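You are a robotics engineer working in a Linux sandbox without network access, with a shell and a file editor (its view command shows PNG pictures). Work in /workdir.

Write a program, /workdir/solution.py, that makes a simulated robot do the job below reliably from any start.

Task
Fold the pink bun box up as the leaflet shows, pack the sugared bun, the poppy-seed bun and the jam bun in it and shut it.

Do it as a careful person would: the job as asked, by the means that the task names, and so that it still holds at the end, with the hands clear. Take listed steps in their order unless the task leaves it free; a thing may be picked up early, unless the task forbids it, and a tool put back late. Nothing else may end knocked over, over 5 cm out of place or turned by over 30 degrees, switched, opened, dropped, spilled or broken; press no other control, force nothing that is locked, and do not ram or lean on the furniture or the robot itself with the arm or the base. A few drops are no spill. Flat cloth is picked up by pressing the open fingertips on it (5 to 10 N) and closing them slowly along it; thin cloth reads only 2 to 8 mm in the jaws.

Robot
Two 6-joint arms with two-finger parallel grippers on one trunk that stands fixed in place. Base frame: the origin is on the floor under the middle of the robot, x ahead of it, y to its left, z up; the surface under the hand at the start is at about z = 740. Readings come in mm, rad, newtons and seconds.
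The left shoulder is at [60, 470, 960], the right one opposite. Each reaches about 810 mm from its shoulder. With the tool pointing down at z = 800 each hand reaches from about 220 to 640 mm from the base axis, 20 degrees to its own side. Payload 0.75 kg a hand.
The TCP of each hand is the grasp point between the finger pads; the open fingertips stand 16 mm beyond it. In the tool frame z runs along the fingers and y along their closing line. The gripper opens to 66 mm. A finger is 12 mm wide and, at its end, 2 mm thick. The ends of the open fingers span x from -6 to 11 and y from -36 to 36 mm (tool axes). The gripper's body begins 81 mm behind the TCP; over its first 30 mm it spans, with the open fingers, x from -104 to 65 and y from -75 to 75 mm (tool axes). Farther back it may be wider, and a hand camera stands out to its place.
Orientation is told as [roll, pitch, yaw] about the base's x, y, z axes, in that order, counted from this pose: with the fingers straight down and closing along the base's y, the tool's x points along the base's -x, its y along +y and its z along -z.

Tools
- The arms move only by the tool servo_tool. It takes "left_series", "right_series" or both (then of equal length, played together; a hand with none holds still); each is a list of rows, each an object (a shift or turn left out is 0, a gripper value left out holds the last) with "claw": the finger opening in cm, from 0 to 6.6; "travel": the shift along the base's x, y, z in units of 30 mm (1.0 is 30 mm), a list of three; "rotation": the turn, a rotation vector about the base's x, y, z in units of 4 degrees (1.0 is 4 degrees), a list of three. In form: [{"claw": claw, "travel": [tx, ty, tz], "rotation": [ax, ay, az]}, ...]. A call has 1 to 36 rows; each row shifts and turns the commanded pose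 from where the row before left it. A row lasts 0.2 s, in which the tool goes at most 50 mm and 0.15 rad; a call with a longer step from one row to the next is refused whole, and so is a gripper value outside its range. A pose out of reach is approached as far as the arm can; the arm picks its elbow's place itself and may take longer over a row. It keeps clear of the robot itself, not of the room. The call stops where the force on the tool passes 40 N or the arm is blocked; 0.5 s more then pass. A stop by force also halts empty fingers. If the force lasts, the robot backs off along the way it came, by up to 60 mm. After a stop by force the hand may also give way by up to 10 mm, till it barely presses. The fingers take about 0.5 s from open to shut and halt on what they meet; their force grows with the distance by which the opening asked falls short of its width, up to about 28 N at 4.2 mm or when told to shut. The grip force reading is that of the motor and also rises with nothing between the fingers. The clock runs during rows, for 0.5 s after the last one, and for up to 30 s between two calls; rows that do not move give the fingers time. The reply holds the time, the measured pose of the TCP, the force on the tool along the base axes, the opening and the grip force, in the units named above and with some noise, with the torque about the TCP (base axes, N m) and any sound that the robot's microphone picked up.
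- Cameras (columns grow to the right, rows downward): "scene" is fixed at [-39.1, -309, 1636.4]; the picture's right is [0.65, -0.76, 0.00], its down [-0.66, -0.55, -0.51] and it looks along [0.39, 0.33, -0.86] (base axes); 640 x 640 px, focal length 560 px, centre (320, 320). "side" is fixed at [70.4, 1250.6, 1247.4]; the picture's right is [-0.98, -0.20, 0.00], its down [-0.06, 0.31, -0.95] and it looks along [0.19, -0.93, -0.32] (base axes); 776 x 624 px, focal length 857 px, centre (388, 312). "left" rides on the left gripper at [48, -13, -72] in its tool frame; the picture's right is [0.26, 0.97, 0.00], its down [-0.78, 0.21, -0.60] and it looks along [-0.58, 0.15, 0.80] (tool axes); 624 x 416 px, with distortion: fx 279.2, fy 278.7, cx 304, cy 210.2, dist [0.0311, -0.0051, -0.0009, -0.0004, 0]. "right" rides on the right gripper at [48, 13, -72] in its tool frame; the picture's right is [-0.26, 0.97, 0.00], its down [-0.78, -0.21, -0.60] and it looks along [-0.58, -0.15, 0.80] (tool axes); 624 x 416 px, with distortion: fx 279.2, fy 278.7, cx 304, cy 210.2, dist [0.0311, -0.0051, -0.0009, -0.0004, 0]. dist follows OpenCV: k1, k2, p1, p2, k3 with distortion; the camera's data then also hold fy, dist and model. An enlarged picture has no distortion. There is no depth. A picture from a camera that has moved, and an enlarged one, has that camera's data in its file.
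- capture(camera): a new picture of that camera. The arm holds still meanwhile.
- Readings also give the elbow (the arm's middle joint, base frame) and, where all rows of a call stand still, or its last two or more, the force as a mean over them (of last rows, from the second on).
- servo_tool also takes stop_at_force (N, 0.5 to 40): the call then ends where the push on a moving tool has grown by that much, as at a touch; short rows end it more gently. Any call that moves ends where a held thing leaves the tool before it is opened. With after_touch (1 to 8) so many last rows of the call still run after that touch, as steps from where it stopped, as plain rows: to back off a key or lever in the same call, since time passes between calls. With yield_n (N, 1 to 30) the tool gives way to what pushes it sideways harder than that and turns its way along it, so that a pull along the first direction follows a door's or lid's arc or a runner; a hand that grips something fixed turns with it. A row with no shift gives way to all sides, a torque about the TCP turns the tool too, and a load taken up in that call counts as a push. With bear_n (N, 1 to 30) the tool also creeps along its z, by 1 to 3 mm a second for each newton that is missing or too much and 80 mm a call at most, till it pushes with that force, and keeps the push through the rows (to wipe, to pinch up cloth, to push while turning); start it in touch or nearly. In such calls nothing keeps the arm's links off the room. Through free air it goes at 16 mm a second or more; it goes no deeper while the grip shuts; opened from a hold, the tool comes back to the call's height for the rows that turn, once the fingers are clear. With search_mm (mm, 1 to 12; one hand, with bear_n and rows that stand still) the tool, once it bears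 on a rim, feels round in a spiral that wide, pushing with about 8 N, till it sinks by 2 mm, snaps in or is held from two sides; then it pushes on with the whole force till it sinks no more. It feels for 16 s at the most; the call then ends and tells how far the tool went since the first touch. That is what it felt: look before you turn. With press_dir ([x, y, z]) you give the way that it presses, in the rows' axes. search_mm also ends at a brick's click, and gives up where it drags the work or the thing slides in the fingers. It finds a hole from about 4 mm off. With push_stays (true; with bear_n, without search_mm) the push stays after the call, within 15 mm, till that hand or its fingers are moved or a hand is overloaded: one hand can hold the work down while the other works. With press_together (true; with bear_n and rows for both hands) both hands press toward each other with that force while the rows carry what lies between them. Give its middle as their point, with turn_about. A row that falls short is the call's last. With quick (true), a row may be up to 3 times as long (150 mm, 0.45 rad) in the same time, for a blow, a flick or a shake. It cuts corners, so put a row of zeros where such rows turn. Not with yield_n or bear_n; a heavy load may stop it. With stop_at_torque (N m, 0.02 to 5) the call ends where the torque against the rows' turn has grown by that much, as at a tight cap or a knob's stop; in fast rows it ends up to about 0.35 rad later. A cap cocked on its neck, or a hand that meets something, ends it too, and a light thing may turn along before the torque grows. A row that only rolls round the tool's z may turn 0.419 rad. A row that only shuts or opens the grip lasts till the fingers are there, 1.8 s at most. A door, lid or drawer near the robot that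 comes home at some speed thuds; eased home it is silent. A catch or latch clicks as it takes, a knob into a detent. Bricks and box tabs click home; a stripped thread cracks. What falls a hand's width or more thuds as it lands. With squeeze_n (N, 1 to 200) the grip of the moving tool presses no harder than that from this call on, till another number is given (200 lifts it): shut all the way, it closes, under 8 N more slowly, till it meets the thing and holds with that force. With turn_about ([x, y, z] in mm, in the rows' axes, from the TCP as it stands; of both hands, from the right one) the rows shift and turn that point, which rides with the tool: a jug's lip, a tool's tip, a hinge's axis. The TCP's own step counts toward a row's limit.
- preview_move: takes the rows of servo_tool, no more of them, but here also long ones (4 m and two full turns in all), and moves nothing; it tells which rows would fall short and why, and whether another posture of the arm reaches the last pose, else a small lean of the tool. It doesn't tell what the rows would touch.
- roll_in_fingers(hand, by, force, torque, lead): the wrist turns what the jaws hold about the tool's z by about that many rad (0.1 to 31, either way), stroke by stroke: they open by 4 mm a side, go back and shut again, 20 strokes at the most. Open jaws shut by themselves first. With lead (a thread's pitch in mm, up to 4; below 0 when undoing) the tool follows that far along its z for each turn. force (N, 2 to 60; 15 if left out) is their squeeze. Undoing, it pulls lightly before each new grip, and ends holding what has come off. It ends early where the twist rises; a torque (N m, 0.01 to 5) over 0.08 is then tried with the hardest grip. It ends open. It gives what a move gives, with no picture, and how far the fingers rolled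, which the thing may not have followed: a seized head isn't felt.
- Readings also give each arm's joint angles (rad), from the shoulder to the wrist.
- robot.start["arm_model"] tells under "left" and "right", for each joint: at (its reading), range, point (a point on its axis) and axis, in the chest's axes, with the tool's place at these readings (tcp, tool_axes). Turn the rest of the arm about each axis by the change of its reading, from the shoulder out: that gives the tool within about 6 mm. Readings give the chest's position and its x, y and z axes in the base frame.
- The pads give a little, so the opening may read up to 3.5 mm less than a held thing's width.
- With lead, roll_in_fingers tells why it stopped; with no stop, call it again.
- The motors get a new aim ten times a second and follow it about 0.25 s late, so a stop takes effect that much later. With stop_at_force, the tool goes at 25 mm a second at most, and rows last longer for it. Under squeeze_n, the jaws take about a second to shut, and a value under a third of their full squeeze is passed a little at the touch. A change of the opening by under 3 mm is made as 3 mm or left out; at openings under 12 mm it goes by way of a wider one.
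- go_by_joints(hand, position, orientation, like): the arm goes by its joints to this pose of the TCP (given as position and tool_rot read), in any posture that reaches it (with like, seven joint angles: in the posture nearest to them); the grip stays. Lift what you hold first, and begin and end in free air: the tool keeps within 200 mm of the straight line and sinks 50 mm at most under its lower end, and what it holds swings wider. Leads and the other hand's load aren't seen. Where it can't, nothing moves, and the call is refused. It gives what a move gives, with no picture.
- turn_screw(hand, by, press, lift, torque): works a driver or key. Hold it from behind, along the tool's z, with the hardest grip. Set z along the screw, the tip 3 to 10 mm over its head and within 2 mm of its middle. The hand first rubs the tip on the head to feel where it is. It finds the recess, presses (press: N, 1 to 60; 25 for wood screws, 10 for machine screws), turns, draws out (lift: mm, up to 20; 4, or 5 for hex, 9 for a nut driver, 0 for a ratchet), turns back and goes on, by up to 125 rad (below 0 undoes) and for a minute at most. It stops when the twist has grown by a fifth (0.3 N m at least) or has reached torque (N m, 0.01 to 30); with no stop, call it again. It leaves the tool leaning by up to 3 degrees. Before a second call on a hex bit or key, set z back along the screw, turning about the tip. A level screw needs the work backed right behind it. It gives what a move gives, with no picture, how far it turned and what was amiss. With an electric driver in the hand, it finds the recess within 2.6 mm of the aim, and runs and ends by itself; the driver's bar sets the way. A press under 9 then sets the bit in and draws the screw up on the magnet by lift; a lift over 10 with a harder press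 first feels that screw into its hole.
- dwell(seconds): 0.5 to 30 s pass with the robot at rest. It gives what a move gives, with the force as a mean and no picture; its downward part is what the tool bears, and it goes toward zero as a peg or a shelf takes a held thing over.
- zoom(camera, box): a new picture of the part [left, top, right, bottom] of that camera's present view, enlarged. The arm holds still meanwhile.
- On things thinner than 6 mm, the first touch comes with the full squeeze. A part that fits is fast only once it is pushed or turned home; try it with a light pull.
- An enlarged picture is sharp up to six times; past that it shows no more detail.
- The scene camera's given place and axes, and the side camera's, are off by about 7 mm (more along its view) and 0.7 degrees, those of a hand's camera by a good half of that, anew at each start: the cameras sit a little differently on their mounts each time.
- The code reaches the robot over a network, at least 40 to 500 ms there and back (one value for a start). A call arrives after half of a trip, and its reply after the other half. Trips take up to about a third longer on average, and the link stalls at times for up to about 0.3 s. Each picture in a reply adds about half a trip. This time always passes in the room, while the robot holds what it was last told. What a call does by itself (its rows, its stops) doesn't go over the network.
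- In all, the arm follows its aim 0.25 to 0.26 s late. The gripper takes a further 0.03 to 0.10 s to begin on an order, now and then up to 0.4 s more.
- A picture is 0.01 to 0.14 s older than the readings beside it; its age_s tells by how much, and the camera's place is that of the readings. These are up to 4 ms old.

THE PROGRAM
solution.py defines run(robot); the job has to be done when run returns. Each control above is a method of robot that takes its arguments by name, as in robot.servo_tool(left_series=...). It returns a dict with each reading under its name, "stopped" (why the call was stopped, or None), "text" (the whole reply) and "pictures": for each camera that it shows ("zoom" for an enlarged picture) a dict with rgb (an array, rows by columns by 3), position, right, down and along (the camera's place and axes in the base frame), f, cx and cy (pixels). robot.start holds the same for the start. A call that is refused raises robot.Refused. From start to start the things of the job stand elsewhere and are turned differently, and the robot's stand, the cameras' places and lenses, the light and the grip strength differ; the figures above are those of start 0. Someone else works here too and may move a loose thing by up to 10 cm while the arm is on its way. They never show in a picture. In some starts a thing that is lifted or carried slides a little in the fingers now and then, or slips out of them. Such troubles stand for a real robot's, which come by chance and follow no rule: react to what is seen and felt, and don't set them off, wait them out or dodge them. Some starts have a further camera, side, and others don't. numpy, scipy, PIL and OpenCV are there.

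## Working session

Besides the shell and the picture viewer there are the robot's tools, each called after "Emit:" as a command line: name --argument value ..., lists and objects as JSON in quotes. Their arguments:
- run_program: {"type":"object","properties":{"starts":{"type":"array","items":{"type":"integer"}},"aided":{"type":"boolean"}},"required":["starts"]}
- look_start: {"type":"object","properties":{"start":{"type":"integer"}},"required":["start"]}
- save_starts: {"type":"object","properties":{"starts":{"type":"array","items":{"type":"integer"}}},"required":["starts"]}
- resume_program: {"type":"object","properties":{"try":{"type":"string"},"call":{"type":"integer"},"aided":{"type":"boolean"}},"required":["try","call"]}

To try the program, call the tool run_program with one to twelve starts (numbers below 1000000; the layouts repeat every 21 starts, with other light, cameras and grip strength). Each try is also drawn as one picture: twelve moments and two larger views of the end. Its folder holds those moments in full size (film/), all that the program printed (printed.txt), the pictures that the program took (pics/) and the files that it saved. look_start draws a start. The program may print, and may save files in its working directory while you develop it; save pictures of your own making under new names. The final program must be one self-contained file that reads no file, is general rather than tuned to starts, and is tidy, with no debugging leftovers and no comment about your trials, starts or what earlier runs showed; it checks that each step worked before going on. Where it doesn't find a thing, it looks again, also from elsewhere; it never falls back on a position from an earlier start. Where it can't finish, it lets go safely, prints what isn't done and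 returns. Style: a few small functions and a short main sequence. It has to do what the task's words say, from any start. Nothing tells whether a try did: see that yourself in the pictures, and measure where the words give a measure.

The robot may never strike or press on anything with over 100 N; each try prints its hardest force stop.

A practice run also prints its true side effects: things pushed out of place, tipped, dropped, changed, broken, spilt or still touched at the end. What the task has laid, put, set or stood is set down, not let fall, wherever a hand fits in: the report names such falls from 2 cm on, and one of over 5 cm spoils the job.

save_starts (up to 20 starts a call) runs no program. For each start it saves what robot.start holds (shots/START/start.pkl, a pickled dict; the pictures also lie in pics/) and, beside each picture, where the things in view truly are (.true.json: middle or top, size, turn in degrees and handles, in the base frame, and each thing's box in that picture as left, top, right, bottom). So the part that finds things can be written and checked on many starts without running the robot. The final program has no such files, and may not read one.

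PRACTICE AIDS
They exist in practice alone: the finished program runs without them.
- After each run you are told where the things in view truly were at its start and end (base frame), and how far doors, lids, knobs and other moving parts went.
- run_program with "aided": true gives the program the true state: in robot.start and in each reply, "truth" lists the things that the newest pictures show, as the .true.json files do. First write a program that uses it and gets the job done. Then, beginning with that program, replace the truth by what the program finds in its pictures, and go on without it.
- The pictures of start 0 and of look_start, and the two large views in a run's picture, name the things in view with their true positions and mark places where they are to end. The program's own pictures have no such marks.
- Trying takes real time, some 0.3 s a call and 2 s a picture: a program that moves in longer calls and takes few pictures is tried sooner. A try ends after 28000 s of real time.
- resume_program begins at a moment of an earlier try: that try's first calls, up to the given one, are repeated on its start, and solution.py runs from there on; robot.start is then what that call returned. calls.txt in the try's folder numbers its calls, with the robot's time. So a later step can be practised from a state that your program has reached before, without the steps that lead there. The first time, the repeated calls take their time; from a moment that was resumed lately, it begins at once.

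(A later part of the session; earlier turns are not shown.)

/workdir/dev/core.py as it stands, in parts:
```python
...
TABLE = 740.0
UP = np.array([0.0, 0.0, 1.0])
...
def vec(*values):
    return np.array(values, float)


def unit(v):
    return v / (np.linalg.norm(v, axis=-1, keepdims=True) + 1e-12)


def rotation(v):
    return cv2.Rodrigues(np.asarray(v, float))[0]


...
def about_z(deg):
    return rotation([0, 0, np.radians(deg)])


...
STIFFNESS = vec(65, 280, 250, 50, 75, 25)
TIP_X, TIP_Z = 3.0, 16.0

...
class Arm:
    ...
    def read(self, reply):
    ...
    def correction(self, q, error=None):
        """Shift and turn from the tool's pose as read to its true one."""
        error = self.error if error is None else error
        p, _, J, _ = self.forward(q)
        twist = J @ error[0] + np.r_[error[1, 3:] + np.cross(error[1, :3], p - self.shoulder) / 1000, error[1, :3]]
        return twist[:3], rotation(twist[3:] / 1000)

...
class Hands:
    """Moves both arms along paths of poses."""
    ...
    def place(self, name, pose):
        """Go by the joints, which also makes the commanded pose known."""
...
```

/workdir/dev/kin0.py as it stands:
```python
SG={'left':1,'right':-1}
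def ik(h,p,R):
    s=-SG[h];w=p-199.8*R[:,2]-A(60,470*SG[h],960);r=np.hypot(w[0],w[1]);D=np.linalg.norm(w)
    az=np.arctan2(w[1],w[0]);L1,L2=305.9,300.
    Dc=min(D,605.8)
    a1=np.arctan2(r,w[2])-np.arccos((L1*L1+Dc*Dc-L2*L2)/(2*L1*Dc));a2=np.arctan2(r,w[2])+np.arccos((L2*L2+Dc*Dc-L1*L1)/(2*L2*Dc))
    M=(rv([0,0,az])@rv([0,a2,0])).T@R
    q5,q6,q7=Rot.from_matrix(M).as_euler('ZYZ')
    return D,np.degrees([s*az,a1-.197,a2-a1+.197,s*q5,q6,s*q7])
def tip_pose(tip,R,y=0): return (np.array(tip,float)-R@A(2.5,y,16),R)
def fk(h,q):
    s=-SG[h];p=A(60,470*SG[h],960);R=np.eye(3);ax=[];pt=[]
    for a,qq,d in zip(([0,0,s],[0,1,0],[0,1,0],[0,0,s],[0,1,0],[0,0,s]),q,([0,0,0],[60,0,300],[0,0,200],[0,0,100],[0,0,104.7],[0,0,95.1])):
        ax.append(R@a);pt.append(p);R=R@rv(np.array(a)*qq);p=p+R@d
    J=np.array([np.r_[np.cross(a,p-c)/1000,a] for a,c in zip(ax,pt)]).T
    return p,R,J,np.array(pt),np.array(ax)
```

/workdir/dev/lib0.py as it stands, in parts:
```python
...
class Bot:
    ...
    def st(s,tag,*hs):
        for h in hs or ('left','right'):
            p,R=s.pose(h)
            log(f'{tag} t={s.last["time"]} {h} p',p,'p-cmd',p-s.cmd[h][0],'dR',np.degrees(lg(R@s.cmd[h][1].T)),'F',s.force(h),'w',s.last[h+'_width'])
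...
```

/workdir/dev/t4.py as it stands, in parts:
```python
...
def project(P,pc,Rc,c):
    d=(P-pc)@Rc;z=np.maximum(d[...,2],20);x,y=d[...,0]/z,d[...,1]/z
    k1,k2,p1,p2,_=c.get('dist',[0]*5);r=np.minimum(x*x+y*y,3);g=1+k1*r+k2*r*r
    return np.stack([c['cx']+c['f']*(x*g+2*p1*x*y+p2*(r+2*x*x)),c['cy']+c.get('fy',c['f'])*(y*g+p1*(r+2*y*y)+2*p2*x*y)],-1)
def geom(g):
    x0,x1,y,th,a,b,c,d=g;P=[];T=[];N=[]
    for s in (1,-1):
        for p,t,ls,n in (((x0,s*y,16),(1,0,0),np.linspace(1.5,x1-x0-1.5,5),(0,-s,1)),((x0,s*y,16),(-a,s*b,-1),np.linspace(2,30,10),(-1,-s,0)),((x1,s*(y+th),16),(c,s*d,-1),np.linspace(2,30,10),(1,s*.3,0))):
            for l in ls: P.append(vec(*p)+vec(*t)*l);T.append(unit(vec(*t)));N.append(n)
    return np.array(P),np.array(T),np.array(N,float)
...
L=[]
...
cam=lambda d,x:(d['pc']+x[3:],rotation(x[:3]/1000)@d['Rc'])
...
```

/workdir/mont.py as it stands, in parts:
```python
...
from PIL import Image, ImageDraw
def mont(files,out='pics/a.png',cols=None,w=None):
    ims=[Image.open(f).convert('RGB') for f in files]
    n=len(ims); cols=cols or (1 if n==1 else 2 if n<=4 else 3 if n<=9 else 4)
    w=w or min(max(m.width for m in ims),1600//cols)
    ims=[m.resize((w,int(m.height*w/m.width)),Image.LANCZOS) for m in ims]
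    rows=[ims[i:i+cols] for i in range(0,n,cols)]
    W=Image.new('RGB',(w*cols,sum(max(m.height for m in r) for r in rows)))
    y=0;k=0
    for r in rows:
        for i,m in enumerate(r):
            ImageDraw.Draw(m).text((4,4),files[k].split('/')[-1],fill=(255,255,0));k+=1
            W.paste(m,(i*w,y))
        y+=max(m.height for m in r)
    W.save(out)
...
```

View /workdir/start0/pics/000_scene.png

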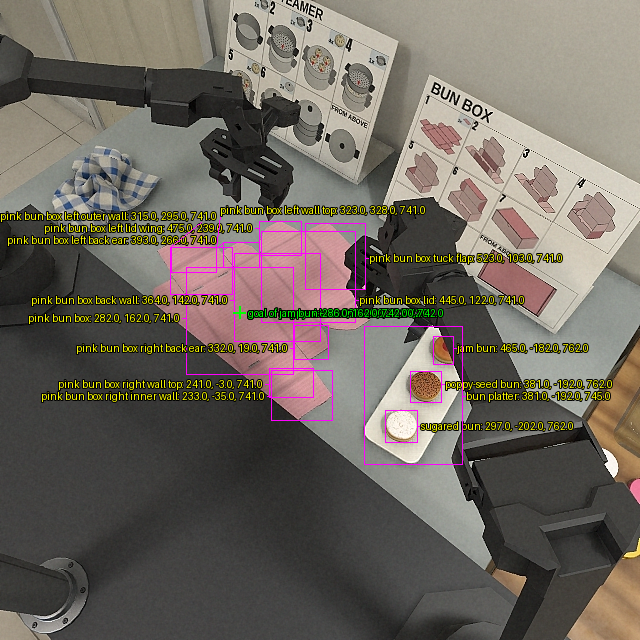

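```bash
cd /workdir && ls pics runs/00*/ | head -80; cat dev/t3.py dev/t4.py dev/e5.py; python3 -c "
import json
t=json.load(open('shots/14/pics/000_scene.true.json'))
for x in (t if isinstance(t,list) else t['things']): print(x)
"
```

```text
pics:
a.png
all.png
b.png
leaf.png

runs/002_start0/:
calls.txt
film
film.png
pics
printed.txt
solution.py
z0.png
z1.png
z2.png
z3.png
z4.png
z5.png
z6.png
z7.png
zs.png

runs/003_start0/:
calls.txt
film
film.png
g0.png
g1.png
g2.png
pics
printed.txt
solution.py

runs/004_start14/:
calls.txt
film
film.png
log.txt
pics
printed.txt
solution.py
v01_all.pkl
v01_all.png
v02_a.pkl
v02_a.png
v03_b.pkl
v03_b.png
v04_c.pkl
v04_c.png
v05_d.pkl
v05_d.png
v06_e.pkl
v06_e.png
v07_left0.pkl
v07_left0.png
v08_left1.pkl
v08_left1.png
v09_left2.pkl
v09_left2.png
v10_left3.pkl
v10_left3.png
v11_left4.pkl
v11_left4.png
v12_left5.pkl
v12_left5.png
v13_left6.pkl
v13_left6.png
v14_left7.pkl
v14_left7.png
v15_right0.pkl
v15_right0.png
v16_right1.pkl
v16_right1.png
v17_right2.pkl
v17_right2.png
v18_right3.pkl
v18_right3.png
v19_right4.pkl
v19_right4.png
import glob,sys
exec(open('dev/lib0.py').read().replace("open('log.txt','w')","sys.stdout"));exec(open('dev/kin0.py').read());exec(open('dev/vis0.py').read())
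D=pickle.load(open('dev/cal.pkl','rb'))
def grav(h,q):
    p,R,J,pt,ax=fk(h,q)
    ms=[(0.8,(pt[1]+pt[2])/2),(0.8,(pt[2]+pt[4])/2),(0.9,pt[4]*.45+p*.55-R[:,0]*12)]
    return np.array([sum(m*9.81*np.cross(c-pt[j],[0,0,-1])@ax[j]/1000 for (m,c),k in zip(ms,(1,2,5)) if k>=j) for j in range(6)])
for name,use in (('off+cam',[0,3]),('off+cam+grav',[0,1,3]),('off+cam+grav+base',[0,1,3,4]),('+lash',[0,1,2,3,4])):
  print(name)
  for (run,h),L in D.items():
    L=[d for d in L if d['inl']>.85*d['n']]
    for d in L: d['J']=fk(h,d['q'])[2];d['G']=grav(h,d['q'])
    def cam(d,X):
        t=d['J']@(X[0]+X[1]*d['G']+X[2]*np.sign(d['dq'])*(abs(d['dq'])>.004))
        b=A(60,470*SG[h],960)
        t=t+np.r_[X[4][3:]+np.cross(X[4][:3]/1000,d['p']-b),X[4][:3]]
        dR=rv(t[3:]/1000);Rc=dR@camR(d['pic']);pc=d['p']+t[:3]+dR@(d['pic']['position']-d['p'])
        return pc+d['R']@X[3][3:],rv(d['R']@X[3][:3]/1000)@Rc
    def ex(x):
        X=np.zeros((5,6));X[use]=x.reshape(-1,6);return X
    def res(x):
        X=ex(x);return np.concatenate([((project(d['m'][0][::3],*cam(d,X),d['pic'])-d['m'][1][::3])*d['m'][2][::3]).sum(1) for d in L]+[x/20])
    r=least_squares(res,np.zeros(6*len(use)),loss='soft_l1',f_scale=1,max_nfev=12);X=ex(r.x)
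    E=[]
    for d in L:
        p,R=cam(d,X);p2,R2=d['cam'];l=camR(d['pic']).T@(d['p']-d['pic']['position']);E.append(np.r_[p+R@l-p2-R2@l,np.degrees(lg(R@R2.T))])
    print(run[-7:],h,'px %.2f'%np.median(abs(r.fun)),'sd',np.std(E,0),*([X[k].round().astype(int) if k!=1 else X[k] for k in use] if len(use)>2 else []))
import sys,pickle
exec(open('dev/core.py').read())
np.set_printoptions(precision=2,suppress=True,linewidth=200)
def project(P,pc,Rc,c):
    d=(P-pc)@Rc;z=np.maximum(d[...,2],20);x,y=d[...,0]/z,d[...,1]/z
    k1,k2,p1,p2,_=c.get('dist',[0]*5);r=np.minimum(x*x+y*y,3);g=1+k1*r+k2*r*r
    return np.stack([c['cx']+c['f']*(x*g+2*p1*x*y+p2*(r+2*x*x)),c['cy']+c.get('fy',c['f'])*(y*g+p1*(r+2*y*y)+2*p2*x*y)],-1)
def geom(g):
    x0,x1,y,th,a,b,c,d=g;P=[];T=[];N=[]
    for s in (1,-1):
        for p,t,ls,n in (((x0,s*y,16),(1,0,0),np.linspace(1.5,x1-x0-1.5,5),(0,-s,1)),((x0,s*y,16),(-a,s*b,-1),np.linspace(2,30,10),(-1,-s,0)),((x1,s*(y+th),16),(c,s*d,-1),np.linspace(2,30,10),(1,s*.3,0))):
            for l in ls: P.append(vec(*p)+vec(*t)*l);T.append(unit(vec(*t)));N.append(n)
    return np.array(P),np.array(T),np.array(N,float)
g0=vec(-2,8.5,33,1.4,.44,.103,.23,.466)
L=[]
for s in range(20):
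    st=pickle.load(open(f'shots/{s}/start.pkl','rb'))
    for h in ('left','right'):
        c=st['pictures'][h];arm=Arm(h,st);p,R=arm.reading
        U,_,V=np.linalg.svd(np.array([c['right'],c['down'],c['along']]).T)
        pc=R.T@(c['position']-p);Rc=R.T@U@V
        if s==0: print(pc,Rc)
        im=np.log(cv2.GaussianBlur(c['rgb'].astype(np.float32).mean(2),(0,0),.7)+40)
        L.append(dict(c=c,pc=pc,Rc=Rc,im=im,x=np.zeros(6),h=h))
cam=lambda d,x:(d['pc']+x[3:],rotation(x[:3]/1000)@d['Rc'])
g=g0
for it,S in enumerate((30,20,10,5,3,3)):
    P,T,N=geom(g)
    for d in L:
        q=project(P,*cam(d,d['x']),d['c']);t=unit(project(P+T,*cam(d,d['x']),d['c'])-q);n=t[:,::-1]*[1,-1]
        n*=np.sign(((project(P+N,*cam(d,d['x']),d['c'])-q)*n).sum(1))[:,None]
        tt=np.arange(-S-3,S+3.01,.25);pts=q[:,None]+n[:,None]*tt[None,:,None]
        pr=np.exp(map_coordinates(d['im'],[pts[...,1],pts[...,0]],order=1,mode='nearest'))-40
        gr=(pr[:,14:-10]-pr[:,10:-14])*(pr[:,:-24]<70);i=gr.argmax(1);d['ok']=gr.max(1)>8
        d['tq']=q+n*tt[12:-12][i][:,None];d['n']=n
        f=lambda x:np.r_[((project(P,*cam(d,x),d['c'])-d['tq'])*n).sum(1)*d['ok'],x[:3]/7,x[3:]/4]
        d['x']=least_squares(f,d['x'],loss='soft_l1',f_scale=S/6).x
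    if it>1:
        def F(z):
            P=geom(np.r_[z[:2],33,z[2:7]])[0];X=z[7:].reshape(-1,6)
            return np.concatenate([np.r_[((project(P,*cam(d,x),d['c'])-d['tq'])*d['n']).sum(1)*d['ok'],x[:3]/7,x[3:]/4] for d,x in zip(L,X)]+[(z[:7]-np.delete(g0,2))/vec(5,5,1,.02,.02,.02,.02)])
        r=least_squares(F,np.r_[np.delete(g,2),np.concatenate([d['x'] for d in L])],loss='soft_l1',f_scale=.7,max_nfev=6);g=np.insert(r.x[:7],2,33)
        for d,x in zip(L,r.x[7:].reshape(-1,6)): d['x']=x
        print(g.round(3).tolist(),np.median(abs(r.fun)),np.percentile(abs(r.fun),90))
X=np.array([d['x'] for d in L]);print(X[::2].mean(0),X[1::2].mean(0),X.std(0));print(X[26:30],X[14:16])
def run(robot):
    B=Bot(robot); o,F=B.frame(); data=[]
    def joints(h,p,R):
        q=np.radians(ik(h,p,R)[1]); 
        r=B.note(robot.go_by_joints(hand=h,position=list(p),orientation=list(Rot.from_matrix(R@R0).as_euler('xyz')),like=list(np.insert(q,2,0))))
        B.cmd[h]=(p,R); log(r['text'][:120].replace('\n',' ')); B.st('joints',h)
    joints('left',A(300,162,900),R0)
    joints('right',A(300,-400,900),R0)
    B.cap('left','l')
    for b in ([160,90,320,197],[330,150,490,257]):
        B.save('tipz',robot.zoom(camera='left',box=b)['pictures']['zoom'])
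    c=B.cams['side'];p=A(330,700,1050)
    d=p+A(0,0,40)-c['position'];d/=np.linalg.norm(d);z=A(0,0,-1)+d*d[2];z/=np.linalg.norm(z)
    R=np.array([np.cross(-d,z),-d,z]).T
    B.go(left=(A(330,400,1050),R0))
    for k,cl in ((0,66),(-90,66),(-90,0)):
        seek(B,left=(p,R@Rz(k),cl)); B.st('side','left'); B.zoom('side',p+A(0,0,60),150,'g'); B.zoom('side',p+A(0,0,15),65,'g')
    B.go(left=(A(330,400,1050),R0,0))
    # slow free moves and presses
    def rec(h,r,q0,tag): data.append(dict(h=h,cmd=B.cmd[h],q0=q0,tag=tag,r={k:v for k,v in r.items() if k.startswith(h)}))
    rng=np.random.default_rng(0)
    for h,p,R in (('left',A(300,430,800),R0),('left',A(520,330,800),R0),('left',A(330,400,800),Ry(-35)@R0),('right',A(260,-60,800),Rx(30)@R0),('right',A(300,-380,800),R0),('right',A(260,-20,800),R0)):
        B.go(**{h:[(B.cmd[h][0]*[1,1,0]+[0,0,900],R,0),(p+A(0,0,100),R),(p+A(0,0,20),R)]})
        for i in range(10):
            q0=B.last[h+'_joint angles'];r=B.go(**{h:(p+A(0,0,20)+rng.normal(0,14,3),rv(rng.normal(0,.04,3))@R)},step=6,turn=.02);rec(h,r,q0,'free')
        B.go(**{h:(p-A(0,0,25),R)})
        for i in range(20):
            q0=B.last[h+'_joint angles'];r=shift(B,h,A(0,0,-3),rest=2);rec(h,r,q0,'press')
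            if B.force(h)[2]>16: break
        for dd in ([2,0,0],)*2+([-2,0,0],)*4+([2,0,0],)*2+([0,2,0],)*2+([0,-2,0],)*4:
            q0=B.last[h+'_joint angles'];r=shift(B,h,A(*dd),rest=2);rec(h,r,q0,'side')
    pickle.dump(data,open('data.pkl','wb'))
{'name': 'pink bun box', 'centre': [319.0, 96.0, 741.0], 'size': [211.0, 107.0, 2.0], 'yaw': -82.0, 'tilt': 0, 'foot_top_z': [740.0, 742.0], 'box': [356, 357, 436, 473]}
{'name': 'sugared bun', 'centre': [524.0, -184.0, 762.0], 'size': [51.0, 50.0, 24.0], 'yaw': 21.0, 'tilt': 0, 'foot_top_z': [750.0, 774.0], 'box': [282, 254, 309, 279]}
{'name': 'pink bun box inside', 'top': [323.0, 96.0, 742.0], 'size': [172.0, 81.0], 'yaw': -82.0}
{'name': 'poppy-seed bun', 'centre': [554.0, -263.0, 762.0], 'size': [51.0, 50.0, 24.0], 'yaw': 91.0, 'tilt': 0, 'foot_top_z': [750.0, 774.0], 'box': [274, 226, 300, 250]}
{'name': 'jam bun', 'centre': [584.0, -342.0, 762.0], 'size': [51.0, 50.0, 24.0], 'yaw': 161.0, 'tilt': 0, 'foot_top_z': [750.0, 774.0], 'box': [267, 201, 292, 223]}
{'name': 'pink bun box back wall', 'centre': [402.0, 108.0, 741.0], 'moves': 'turns', 'axis': [0.14, -0.99, 0.0], 'pivot': [372.0, 103.0, 741.0], 'now': -0.0, 'shut_open': [90.0, 0.0], 'box': [318, 358, 361, 471]}
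{'name': 'bun platter', 'centre': [554.0, -263.0, 745.0], 'size': [104.0, 260.0, 10.0], 'yaw': -159.0, 'tilt': 0, 'foot_top_z': [740.0, 750.0], 'box': [254, 202, 325, 293]}
{'name': 'pink bun box front wall', 'centre': [235.0, 84.0, 741.0], 'moves': 'turns', 'axis': [-0.14, 0.99, 0.0], 'pivot': [266.0, 88.0, 741.0], 'now': 0.0, 'shut_open': [90.0, 0.0], 'box': [421, 359, 478, 473]}
{'name': 'pink bun box left outer wall', 'centre': [299.0, 232.0, 741.0], 'moves': 'turns', 'axis': [0.99, 0.14, 0.0], 'pivot': [304.0, 201.0, 741.0], 'now': -0.0, 'shut_open': [90.0, 0.0], 'box': [361, 472, 442, 515]}
{'name': 'pink bun box left back ear', 'centre': [383.0, 233.0, 741.0], 'handles': [[376.0, 250.0, 741.0]], 'moves': 'turns', 'axis': [0.99, 0.14, 0.0], 'pivot': [388.0, 210.0, 741.0], 'now': 0.0, 'shut_open': [90.0, 0.0], 'box': [320, 470, 361, 504]}
{'name': 'pink bun box right outer wall', 'centre': [338.0, -40.0, 741.0], 'moves': 'turns', 'axis': [-0.99, -0.14, 0.0], 'pivot': [333.0, -9.0, 741.0], 'now': -0.0, 'shut_open': [90.0, 0.0], 'box': [355, 329, 421, 358]}
{'name': 'pink bun box right back ear', 'centre': [418.0, -18.0, 741.0], 'handles': [[417.0, -36.0, 741.0]], 'moves': 'turns', 'axis': [-0.99, -0.14, 0.0], 'pivot': [417.0, 5.0, 741.0], 'now': 0.0, 'shut_open': [90.0, 0.0], 'box': [321, 335, 355, 358]}
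{'name': 'pink bun box lid', 'centre': [485.0, 119.0, 741.0], 'moves': 'turns', 'axis': [0.14, -0.99, 0.0], 'pivot': [433.0, 112.0, 741.0], 'now': -0.0, 'shut_open': [90.0, 0.0], 'box': [246, 360, 320, 467]}
{'name': 'pink bun box left front ear', 'centre': [219.0, 210.0, 741.0], 'handles': [[220.0, 228.0, 741.0]], 'moves': 'turns', 'axis': [0.99, 0.14, 0.0], 'pivot': [220.0, 186.0, 741.0], 'now': -0.0, 'shut_open': [90.0, 0.0], 'box': [437, 471, 479, 505]}
{'name': 'pink bun box left wall top', 'centre': [295.0, 264.0, 741.0], 'moves': 'turns', 'axis': [0.99, 0.14, 0.0], 'pivot': [295.0, 262.0, 741.0], 'now': 0.0, 'shut_open': [90.0, 0.0], 'box': [365, 513, 440, 517]}
{'name': 'pink bun box right front ear', 'centre': [254.0, -41.0, 741.0], 'handles': [[261.0, -59.0, 741.0]], 'moves': 'turns', 'axis': [-0.99, -0.14, 0.0], 'pivot': [249.0, -18.0, 741.0], 'now': -0.0, 'shut_open': [90.0, 0.0], 'box': [419, 336, 456, 359]}
```

View /workdir/pics/leaf.png

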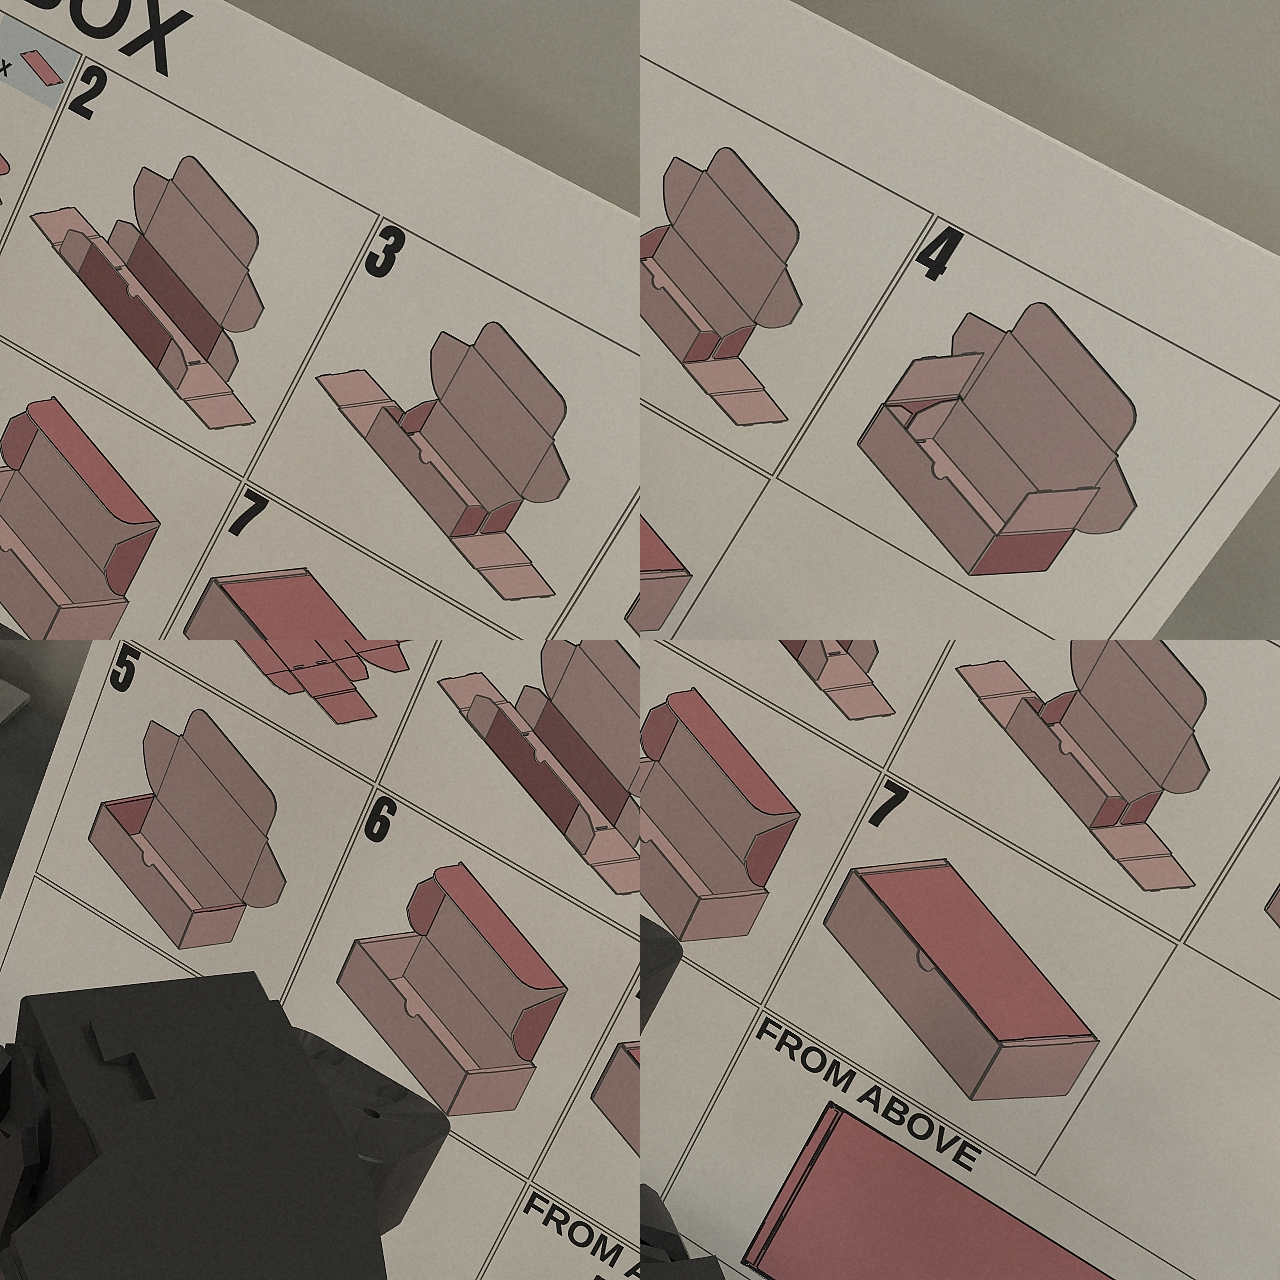

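```bash
cd /workdir && cat > dev/t5.py <<'E'
import sys,pickle
src=open('dev/t4.py').read()
src=src.replace("loss='soft_l1',f_scale=.7,max_nfev=6)","loss='soft_l1',f_scale=.7,max_nfev=25,x_scale='jac',jac_sparsity=SP)")
src=src.replace("g=g0\n","""g=g0
SP=np.zeros((56*len(L)+7,7+6*len(L)),bool);SP[:,:7]=1
for i in range(len(L)): SP[56*i:56*i+56,7+6*i:13+6*i]=1
""").replace("(30,20,10,5,3,3)","(30,20,10,5,3,3,3)")
exec(src)
P,T,N=geom(g)
E=np.array([((project(P,*cam(d,d['x']),d['c'])-d['tq'])*d['n']).sum(1) for d in L])
print(np.median(E[::2],0));print(np.median(E[1::2],0));print(np.median(abs(E-np.median(E,0)),0))
out=[]
for d in (L[0],L[29]):
    im=cv2.resize(np.clip(d['c']['rgb']*1.8,0,255).astype(np.uint8),None,fx=3,fy=3,interpolation=cv2.INTER_CUBIC)
    for q in project(P,*cam(d,d['x']),d['c']): cv2.circle(im,tuple(((q+.5)*3).astype(int)),2,(255,255,0),-1)
    out.append(im[300:900,300:1600])
cv2.imwrite('pics/a.png',np.vstack(out)[...,::-1])
E
time python3 dev/t5.py
```

```text
[ 49.1  -12.54 -72.13] [[ 0.26 -0.78 -0.57]
 [ 0.97  0.21  0.15]
 [ 0.   -0.59  0.8 ]]
[ 48.    12.24 -72.06] [[-0.26 -0.78 -0.57]
 [ 0.97 -0.21 -0.15]
 [-0.   -0.59  0.8 ]]
[-0.883, 8.784, 33.0, 2.419, 0.357, 0.1, 0.201, 0.424] 0.16111039080531164 0.42393089346494917
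[-1.04, 8.694, 33.0, 2.414, 0.363, 0.1, 0.202, 0.428] 0.1582872828299503 0.4184901975932297
[-1.068, 8.705, 33.0, 2.311, 0.358, 0.098, 0.202, 0.429] 0.19166675061340233 0.4190681739035381
[-1.061, 8.696, 33.0, 2.372, 0.361, 0.099, 0.202, 0.43] 0.20301380703934607 0.43330430902039024
[-1.08, 8.714, 33.0, 2.268, 0.359, 0.098, 0.201, 0.431] 0.20583996849780675 0.44927942584422487
[-1.18  0.44  0.48  0.34 -0.24 -0.66] [-0.18 -0.42  0.06 -0.42  0.7  -0.24] [3.08 2.43 3.37 3.04 2.3  4.7 ]
[[ -2.64   3.15   5.44   2.31   0.55   2.14]
 [  0.07   1.89   4.08   2.13   2.69  -4.12]
 [  2.35  -3.74   0.27   1.83  -3.03   0.06]
 [ -2.96  -2.17   3.84   6.14   1.72 -11.34]] [[-0.44  0.48  6.16 -1.35  1.36  0.96]
 [-1.08  0.57  0.83 -1.69  2.24 -0.95]]
[ 0.01  0.   -0.04 -0.01 -0.04 -0.    0.05 -0.01 -0.19  0.04  0.02  0.03 -0.02  0.09  0.03  0.01  0.02  0.02  0.05  0.02  0.04  0.   -0.03 -0.04 -0.02 -0.25 -0.03 -0.01  0.    0.21 -0.    0.    0.
  0.01  0.01  0.02  0.02  0.02 -0.17  0.06 -0.   -0.13 -0.01 -0.01  0.01 -0.02  0.12 -0.    0.03  0.01]
[-0.02 -0.01 -0.04  0.11  0.29 -0.01  0.01  0.01  0.    0.02  0.01  0.02 -0.1   0.02  0.03 -0.23 -0.03 -0.01  0.06  0.04 -0.    0.05 -0.    0.03  0.05  0.    0.   -0.02 -0.02 -0.01  0.04 -0.01  0.03
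  0.    0.02  0.02  0.01  0.02  0.01  0.02  0.01  0.02  0.05  0.03  0.03  0.01  0.06 -0.03  0.01  0.  ]
[0.17 0.07 0.18 0.08 0.23 0.2  0.22 0.23 0.21 0.21 0.22 0.22 0.2  0.14 0.19 0.21 0.21 0.21 0.17 0.21 0.21 0.18 0.15 0.23 0.18 0.21 0.2  0.23 0.06 0.21 0.24 0.13 0.03 0.23 0.22 0.23 0.04 0.2  0.22
 0.2  0.22 0.25 0.22 0.09 0.21 0.2  0.11 0.23 0.08 0.08]
real	0m4.284s
user	0m4.130s
sys	0m0.204s
```

View /workdir/pics/a.png

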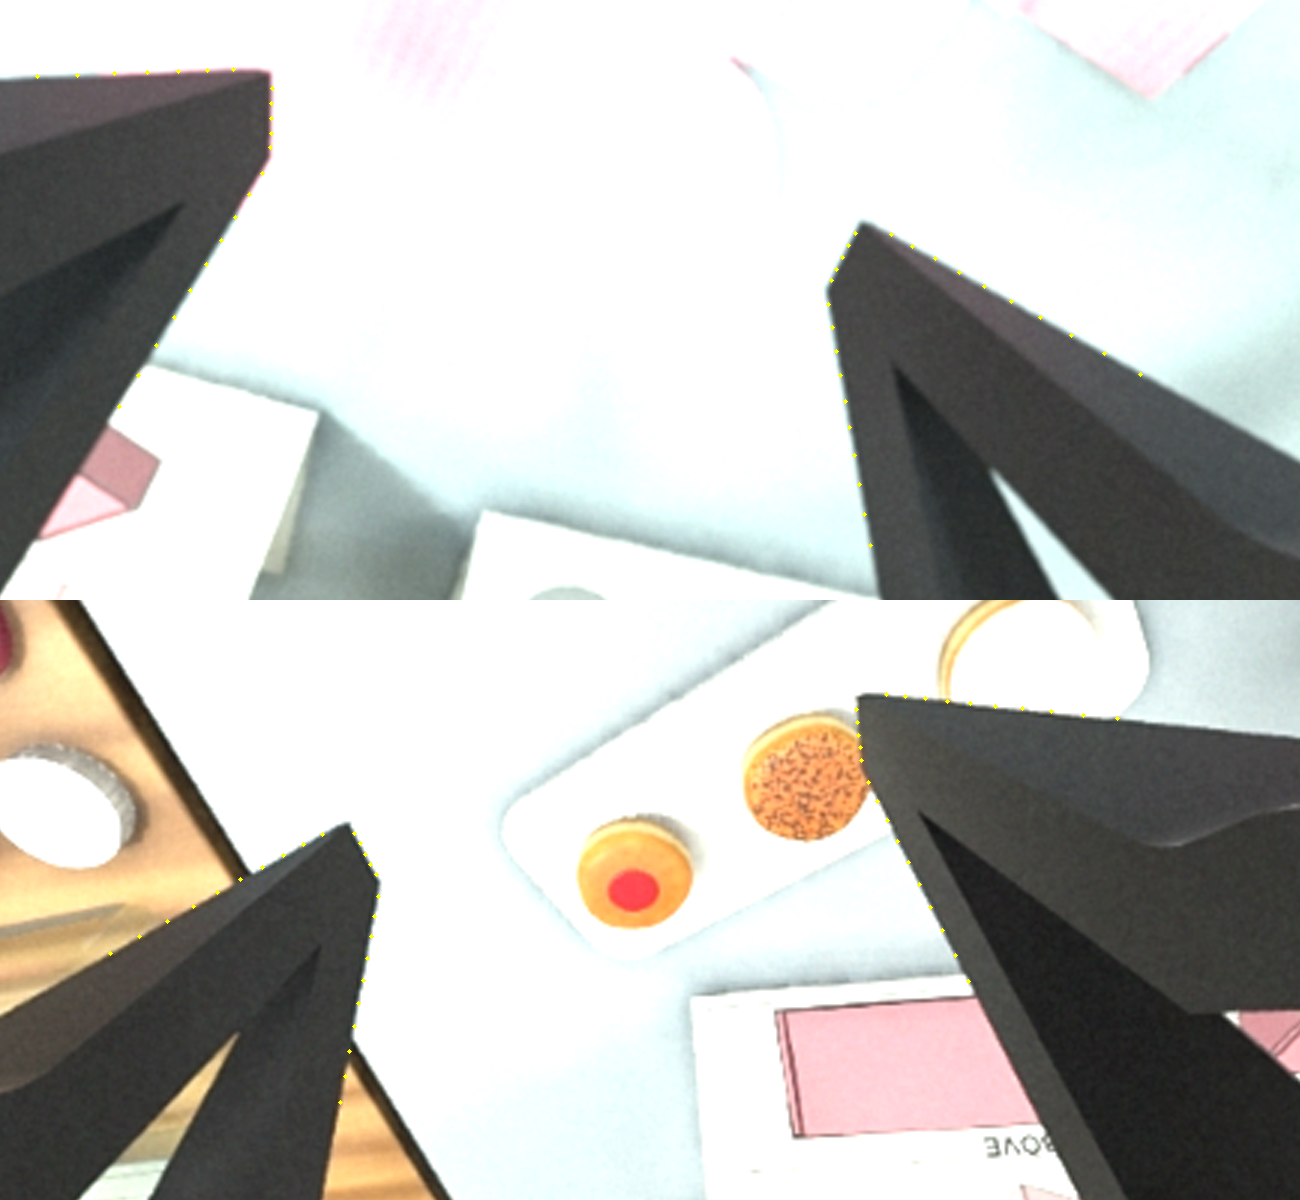

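```bash
cd /workdir && sed -i 's/TIP_X, TIP_Z = 3.0, 16.0/TIP_X, TIP_Z = 3.8, 16.0/' dev/core.py && cat > dev/eye.py <<'E'


# ---------------------------------------------------------------- the box

# The blank's own frame: u runs from the front wall to the lid, v to the left.
# Each panel: parent, a point of its crease, the way it extends from there, and its outline (for v >= 0).
MIDDLE_PANELS = {
    'base': (None, (0, 0), (1, 0), [(53.5, 0), (53.5, 105.7), (-53.5, 105.7), (-53.5, 0)]),
    'front': ('base', (-53.5, 0), (-1, 0), [(-53.5, 0), (-53.5, 103.5), (-114.7, 103.5), (-114.7, 10.6), (-111, 9.9),
                                            (-107.3, 7.5), (-104.9, 4), (-104.1, 0)]),
    'back': ('base', (53.5, 0), (1, 0), [(115.4, 0), (115.4, 103.5), (53.5, 103.5), (53.5, 0)]),
    'lid': ('back', (115.4, 0), (1, 0), [(220, 0), (220, 98), (115.4, 98), (115.4, 0)]),
    'tuck': ('lid', (220, 0), (1, 0), [(276, 0), (276, 73), (274.4, 80.5), (269.5, 87), (262.5, 91.3), (255, 93),
                                       (220, 93), (220, 0)]),
}
SIDE_PANELS = {
    'wing': ('lid', 98, [(215, 98), (195.5, 150.6), (162.3, 150.6), (149, 142.6), (137.5, 133.5), (128.2, 123.5),
                         (121.8, 113.5), (118.9, 106), (117, 98)]),
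    'back ear': ('back', 103.5, [(113.4, 103.5), (112, 126.5), (97.5, 151.8), (61, 151.8), (55.3, 148.5), (55.3, 103.5)]),
    'front ear': ('front', 103.5, [(-55.3, 103.5), (-55.3, 148.5), (-61, 151.8), (-97.5, 151.8), (-112, 126.5),
                                   (-113.4, 103.5)]),
    'outer': ('base', 105.7, [(53.8, 105.7), (53.8, 167.8), (-53.8, 167.8), (-53.8, 105.7)]),
    'top': ('outer', 167.8, [(51, 167.8), (51, 172.9), (-51, 172.9), (-51, 167.8)]),
    'inner': ('top', 172.9, [(50.8, 172.9), (48, 231), (38, 231), (36.5, 232.8), (20, 232.8), (18, 231), (-18, 231),
                             (-20, 232.8), (-36.5, 232.8), (-38, 231), (-48, 231), (-50.8, 172.9)]),
}
SIDES = {'left': 1, 'right': -1}
CARD = 1.8


def panel_table():
    panels = {name: (parent, vec(*at, 0), vec(*out, 0), np.array(half + [(u, -v) for u, v in half[-2:0:-1]], float))
              for name, (parent, at, out, half) in MIDDLE_PANELS.items()}
    for side, s in SIDES.items():
        for name, (parent, v, outline) in SIDE_PANELS.items():
            parent = parent if parent in MIDDLE_PANELS else f'{side} {parent}'
            panels[f'{side} {name}'] = parent, vec(0, v * s, 0), vec(0, s, 0), (np.array(outline) * [1, s])[::s]
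    return panels


PANELS = panel_table()
NAMES = list(PANELS)
CREASES = NAMES[1:]


def outline_samples(spacing=4.0):
    """Points along all panels' outlines: their panel, place and outward direction."""
    samples = []
    for index, (_, _, _, outline) in enumerate(PANELS.values()):
        for a, b in zip(outline, np.roll(outline, -1, 0)):
            count = max(1, int(np.linalg.norm(b - a) / spacing))
            out = unit(vec(b[1] - a[1], a[0] - b[0], 0))
            samples += [(index, np.r_[a + (b - a) * (k + 0.5) / count, 0], out) for k in range(count)]
    return [np.array(column) for column in zip(*samples)]


def panel_masks():
    masks = np.zeros((len(PANELS), 600, 600), np.uint8)
    for mask, (_, _, _, outline) in zip(masks, PANELS.values()):
        cv2.fillPoly(mask, [np.round((outline + 300) * 8).astype(np.int32)], 1, shift=3)
    return masks.astype(bool)


EDGE_PANEL, EDGE_POINT, EDGE_OUT = outline_samples()
MASKS = panel_masks()


class Box:
    """The box at a place (x, y, heading) with its creases folded by the given angles."""

    def __init__(self, place, angles):
        self.place, self.angles = np.array(place, float), dict(angles)
        self.R, self.origin = about_z(place[2]), vec(place[0], place[1], TABLE)
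        frames = {'base': (self.R, self.origin + UP * CARD / 2)}
        for name in CREASES:
            parent, at, out, _ = PANELS[name]
            turn, (R, p) = rotation(vec(out[1], -out[0], 0) * np.radians(angles[name])), frames[parent]
            frames[name] = R @ turn, p + R @ (at - turn @ at)
        self.turns, self.shifts = (np.array(column) for column in zip(*frames.values()))

    def at(self, u, v, height=0.0):
        return self.origin + self.R @ vec(u, v, height)

    def on(self, panel, u, v, off=0.0):
        index = NAMES.index(panel)
        return self.shifts[index] + self.turns[index] @ vec(u, v, off)

    def folded(self, **angles):
        return Box(self.place, {**self.angles, **angles})

    def points(self, panels, flat):
        return np.einsum('nij,nj->ni', self.turns[panels], flat) + self.shifts[panels]

    def hits(self, eye, rays):
        """The nearest panel that each ray meets, or -1."""
        eyes, rays = np.einsum('kji,kj->ki', self.turns, eye - self.shifts), rays @ self.turns
        far = -eyes[:, None, 2] / np.where(np.abs(rays[..., 2]) > 1e-9, rays[..., 2], 1e-9)
        cell = np.clip(eyes[:, None, :2] + rays[..., :2] * far[..., None] + 300.5, 0, 599).astype(int)
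        far = np.where(MASKS[np.arange(len(PANELS))[:, None], cell[..., 1], cell[..., 0]] & (far > 0), far, np.inf)
        return np.where(np.isfinite(far.min(0)), far.argmin(0), -1)


# ---------------------------------------------------------------- seeing

class Picture:
    """A picture with its lens, the camera's place as told, and maps of what is pink and what is the robot."""

    def __init__(self, data, camera, arm=None):
        self.camera, self.rgb = camera, data['rgb']
        self.f, self.centre = vec(data['f'], data.get('fy', data['f'])), vec(data['cx'], data['cy'])
        self.dist = np.array(data.get('dist', [0] * 5), float)
        U, _, V = np.linalg.svd(np.array([data['right'], data['down'], data['along']]).T)
        self.told = np.array(data['position'], float), U @ V
        self.q, self.reading = (arm.q, arm.reading) if arm else (None, None)
        self.colour = cv2.GaussianBlur(self.rgb.astype(np.float32), (0, 0), 0.7)
        self.grey = self.colour.mean(2)
        self.pink = (self.colour[..., 0] - self.colour[..., 1]) / (self.grey + 15)
        dark = ((self.grey < 58) & (self.pink < 0.2)).astype(np.uint8)
        self.dark = cv2.dilate(cv2.morphologyEx(dark, cv2.MORPH_OPEN, np.ones((4, 4))), np.ones((3, 3)))

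    def project(self, points, view):
        d = (points - view[0]) @ view[1]
        x, y = np.moveaxis(d[..., :2] / np.maximum(d[..., 2:], 10), -1, 0)
        k1, k2, p1, p2, _ = self.dist
        r = np.minimum(x * x + y * y, 3)
        gain = 1 + k1 * r + k2 * r * r
        return self.centre + self.f * np.stack([x * gain + 2 * p1 * x * y + p2 * (r + 2 * x * x),
                                                y * gain + p1 * (r + 2 * y * y) + 2 * p2 * x * y], -1)

    def rays(self, pixels, view):
        K = np.array([[self.f[0], 0, self.centre[0]], [0, self.f[1], self.centre[1]], [0, 0, 1]])
        flat = cv2.undistortPoints(np.asarray(pixels, float).reshape(-1, 1, 2), K, self.dist)[:, 0]
        return unit(np.c_[flat, np.ones(len(flat))] @ view[1].T)

    def across(self, points, along, outward, view):
        """Where edge points show, and the outward normals of their edges in the picture."""
        pixels = self.project(points, view)
        normals = unit(self.project(points + along, view) - pixels)[:, ::-1] * [1, -1]
        return pixels, normals * np.sign(((self.project(points + outward, view) - pixels) * normals).sum(1))[:, None]

    def steps(self, image, pixels, normals, span):
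        """How much the image falls at each half pixel along the normals, and where the robot is in the way."""
        offsets = np.arange(-span - 3, span + 3.01, 0.5)
        where = np.moveaxis((pixels[:, None] + normals[:, None] * offsets[:, None])[..., ::-1], -1, 0)
        kernel = -np.exp(-(np.arange(-6, 7) / 3) ** 2 / 2) * np.arange(-6, 7)
        fall = cv2.filter2D(map_coordinates(image, where, order=1, mode='nearest'), -1, kernel[None] / kernel[:6].sum())
        hidden = cv2.dilate(map_coordinates(self.dark, where, order=0, cval=1), np.ones((1, 13)))
        return offsets[6:-6], fall[:, 6:-6], hidden[:, 6:-6] > 0


def strongest(offsets, strength):
    """The offset and height of each row's peak, the nearer ones preferred."""
    best = np.clip(np.argmax(strength * (1 - 0.5 * (offsets / offsets[-1]) ** 2), 1), 1, len(offsets) - 2)
    a, b, c = (strength[np.arange(len(best)), best + k] for k in (-1, 0, 1))
    return offsets[best] + 0.25 * np.clip((a - c) / np.minimum(a - 2 * b + c, -1e-6), -2, 2), b


def finger_edges(width):
    """Points on the edges of the two fingers in the tool's frame, with directions along and out of them."""
    edges = []
    for s in (1, -1):
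        inner, outer = vec(-1.07, s * width / 2, 16), vec(8.7, s * (width / 2 + 2.3), 16)
        edges += [(inner + vec(k, 0, 0), vec(1, 0, 0), vec(0, -s, 1)) for k in np.linspace(1.5, 8.3, 5)]
        for start, along, out in ((inner, vec(-0.359, s * 0.098, -1), vec(-1, -s, 0)),
                                  (outer, vec(0.201, s * 0.43, -1), vec(1, s * 0.3, 0))):
            edges += [(start + along * k, along, out) for k in np.linspace(2, 30, 10)]
    return [np.array(column) for column in zip(*edges)]


# One estimate holds the errors of both arms and the scene camera, the present picture's own error, and the box.
ERRORS = {'left': slice(0, 18), 'right': slice(18, 36), 'scene': slice(36, 42)}
SHAKE, PLACE, FOLDS = slice(42, 48), slice(48, 51), slice(51, 67)
ARM_DOUBT = [25] * 6 + [8, 8, 8, 4, 4, 4] + [5, 5, 5, 4, 4, 4]


class Eyes:
    """Keeps the estimate up to date from the edges seen in pictures."""

    def __init__(self, hands):
        self.hands, self.robot = hands, hands.robot
        self.x = np.zeros(67)
        self.P = np.diag(vec(*ARM_DOUBT, *ARM_DOUBT, 12, 12, 12, 8, 8, 12, *[1] * 6, 10, 10, 3, *[0.3] * 16) ** 2)

    @property
    def box(self):
        return self.box_of(self.x)

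    @staticmethod
    def box_of(x):
        return Box(x[PLACE], zip(CREASES, x[FOLDS]))

    def forget(self, part, doubt, value=None):
        self.P[part, :] = self.P[:, part] = 0
        index = np.arange(len(self.x))[part]
        self.P[index, index] = np.square(doubt)
        if value is not None:
            self.x[part] = value

    def expect(self, crease, angle, doubt):
        self.forget(FOLDS.start + CREASES.index(crease), doubt, angle)

    def loosen(self, shift, turn):
        self.P[PLACE, PLACE] += np.diag(vec(shift, shift, turn) ** 2)

    def shoot(self, camera):
        return Picture(self.robot.capture(camera=camera)['pictures'][camera], camera, self.hands.arms.get(camera))

    def view(self, picture, x=None, mount_only=False):
        """The true place and axes of the picture's camera."""
        x = self.x if x is None else x
        error, (p, R) = x[ERRORS[picture.camera]].reshape(-1, 6), picture.told
        own = error[-1] + (0 if mount_only else x[SHAKE])
        p, R = p + R @ own[3:], R @ rotation(own[:3] / 1000)
        if picture.q is None or mount_only:
            return p, R
        shift, turn = self.hands.arms[picture.camera].correction(picture.q, error)
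        return picture.reading[0] + shift + turn @ (p - picture.reading[0]), turn @ R

    def fit(self, match, free, spans):
        """Bring the estimate into line with matched edges. Gives it, its covariance and the remaining misses."""
        x, free = self.x.copy(), np.concatenate([np.arange(len(self.x))[part] for part in free])
        for span in spans:
            misses = match(x, span)
            miss, J = misses(x), []
            for i in free:
                J.append((misses(x + 0.1 * (np.arange(len(x)) == i)) - miss) / 0.1)
            J, noise = np.array(J).T, 0.6 + span / 4
            target, step = J @ (x - self.x)[free] - miss, (x - self.x)[free]
            for _ in range(6):
                weight = 1 / (noise ** 2 + (target - J @ step) ** 2 * 2) / 2
                H = J.T @ (J * weight[:, None])
                gain = self.P[:, free] @ np.linalg.inv(np.eye(len(free)) + H @ self.P[np.ix_(free, free)])
                x = self.x + gain @ (J.T @ (weight * target))
                step = (x - self.x)[free]
        P = self.P - gain @ H @ self.P[free]
        return x, (P + P.T) / 2, target - J @ step

    def adopt(self, x, P):
        self.x, self.P = x, P
        for name, arm in self.hands.arms.items():
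            arm.error = x[ERRORS[name]].reshape(3, 6)

    def find_fingers(self, picture, width):
        """The outline of the fingers tells how the camera sits on the hand."""
        p, R = picture.reading
        points, along, out = (column @ R.T for column in finger_edges(width))

        def match(x, span):
            pixels, normals = picture.across(points + p, along, out, self.view(picture, x, True))
            offsets, fall, _ = picture.steps(np.minimum(picture.grey, 150), pixels, normals, span)
            found, height = strongest(offsets, -fall)
            seen, targets = height > 8, pixels + normals * found[:, None]
            return lambda y: ((picture.project(points + p, self.view(picture, y, True)) - targets) * normals).sum(1)[seen]

        mount = ERRORS[picture.camera].stop
        x, P, miss = self.fit(match, [slice(mount - 6, mount)], (30, 20, 10, 5, 3, 3))
        if (np.abs(miss) < 1).sum() < 30:
            return False
        self.adopt(x, P)
        return True

    def outline(self, picture, x):
        """The box's edge points that stand against the background, on whichever face lies outermost."""
        box, view = self.box_of(x), self.view(picture, x)
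        turns = box.turns[EDGE_PANEL]
        points, out = box.points(EDGE_PANEL, EDGE_POINT), np.einsum('nij,nj->ni', turns, EDGE_OUT)
        pixels, normals = picture.across(points, np.cross(turns[..., 2], out), out, view)
        face = np.sign(((picture.project(points + turns[..., 2], view) - pixels) * normals).sum(1))
        keep = np.flatnonzero(((pixels > 0) & (pixels < picture.grey.shape[::-1])).all(1) & ((points - view[0]) @ view[1][:, 2] > 30))
        if len(keep):
            margin = (1.5 + 1.5 * picture.f[0] / np.linalg.norm(points - view[0], axis=1))[keep, None] * normals[keep]
            inside, beyond = (box.hits(view[0], picture.rays(pixels[keep] + k * margin, view)) for k in (-1, 1))
            keep = keep[(inside == EDGE_PANEL[keep]) & (beyond < 0)]
        flat = EDGE_POINT[keep] + face[keep, None] * UP * CARD / 2
        return EDGE_PANEL[keep], flat, picture.project(box.points(EDGE_PANEL[keep], flat), view), normals[keep]

    def track(self, picture, spans=(24, 16, 10, 6, 3, 3)):
        """Fit the box's outline. Tells whether enough of it was found where it should be."""
        self.forget(SHAKE, vec(1.5, 1.5, 1.5, 0.4, 0.4, 0.4), 0)
        self.shown = 0

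        def match(x, span):
            panels, flat, pixels, normals = self.outline(picture, x)
            if not len(panels):
                return lambda y: np.zeros(1)
            offsets, fall, hidden = picture.steps(picture.pink, pixels, normals, span)
            found, height = strongest(offsets, fall * ~hidden)
            free = ~hidden[:, len(offsets) // 2]
            seen, self.shown = free & (height > 0.08), free.sum()
            panels, flat, targets, normals = panels[seen], flat[seen], (pixels + normals * found[:, None])[seen], normals[seen]
            return lambda y: ((picture.project(self.box_of(y).points(panels, flat), self.view(picture, y)) - targets) * normals).sum(1)

        x, P, miss = self.fit(match, [ERRORS[picture.camera], SHAKE, PLACE, FOLDS], spans)
        self.good = (np.abs(miss) < 1.5).sum()
        if self.good < max(30, 0.6 * self.shown):
            return False
        self.adopt(x, P)
        return True

    def search(self, pictures, reach, turn):
        """Try the box, folded as it is, at all places within reach of the estimate, and keep the best."""
        box, probes = self.box, []
        for picture in pictures:
            view = self.view(picture)
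            points = np.vstack([box.points(EDGE_PANEL, EDGE_POINT + EDGE_OUT * k)[::7] for k in (-14, 14)])
            points = points[points[:, 2] > TABLE - 2]
            pink = np.where(picture.dark, 0, np.where(picture.pink > 0.13, 1, -1))
            expected = np.where(box.hits(view[0], points - view[0]) >= 0, 1, -1)
            probes.append((picture, view, (points - box.origin) @ box.R, expected, np.pad(pink, 1)))
        best = box.place
        for reach, step, turn, notch in ((reach, 16, turn, 8), (16, 4, 8, 2)):
            shifts = np.mgrid[-reach:reach + 1:step, -reach:reach + 1:step, 0:1].reshape(3, -1).T + vec(*best[:2], TABLE)
            scores = {}
            for heading in best[2] + np.arange(-turn, turn + 1, notch):
                score = 0
                for picture, view, points, expected, pink in probes:
                    pixels = picture.project(shifts[:, None] + points @ about_z(heading).T, view)
                    cell = np.clip(pixels + 1.5, 0, vec(*pink.shape[::-1]) - 1).astype(int)
                    seen = pink[cell[..., 1], cell[..., 0]]
                    score = score + (seen + 0.5 * np.abs(seen)) @ expected
                scores[(*shifts[score.argmax(), :2], heading)] = score.max()
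            best = vec(*max(scores, key=scores.get))
        self.forget(PLACE, vec(12, 12, 4), best)
E
cat > dev/t6.py <<'E'
import sys,pickle,json,time
exec(open('dev/core.py').read());exec(open('dev/eye.py').read())
np.set_printoptions(precision=1,suppress=True,linewidth=200)
class Rb: pass
for s in range(20):
    r=Rb();r.start=st=pickle.load(open(f'shots/{s}/start.pkl','rb'))
    tr=json.load(open(f'shots/{s}/pics/000_scene.true.json'));tr=tr if isinstance(tr,list) else tr['things']
    b=[t for t in tr if t['name']=='pink bun box']
    H=Hands(r);E=Eyes(H);t0=time.time()
    pics=[Picture(st['pictures'][c],c,H.arms.get(c)) for c in ('scene','left','right')]
    f=[E.find_fingers(p,66) for p in pics[1:]]
    E.x[PLACE]=[380,150,0];E.search(pics,256,64);p0=E.x[PLACE].copy();t1=time.time()
    o=[]
    for p in pics: o.append((E.track(p),int(E.good),int(E.shown)))
    T=vec(*b[0]['centre'][:2],b[0]['yaw']+90) if b else vec(0,0,0)
    print(s,f,T,p0-T,E.x[PLACE]-T,o,'%.1f %.1f'%(t1-t0,time.time()-t1))
E
python3 dev/t6.py
```

```text
Traceback (most recent call last):
  File "/workdir/dev/t6.py", line 12, in <module>
    E.x[PLACE]=[380,150,0];E.search(pics,256,64);p0=E.x[PLACE].copy();t1=time.time()
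                           ~~~~~~~~^^^^^^^^^^^^^
  File "<string>", line 302, in search
  File "<string>", line 186, in box
  File "<string>", line 190, in box_of
  File "<string>", line 77, in __init__
TypeError: 'zip' object is not subscriptable
```

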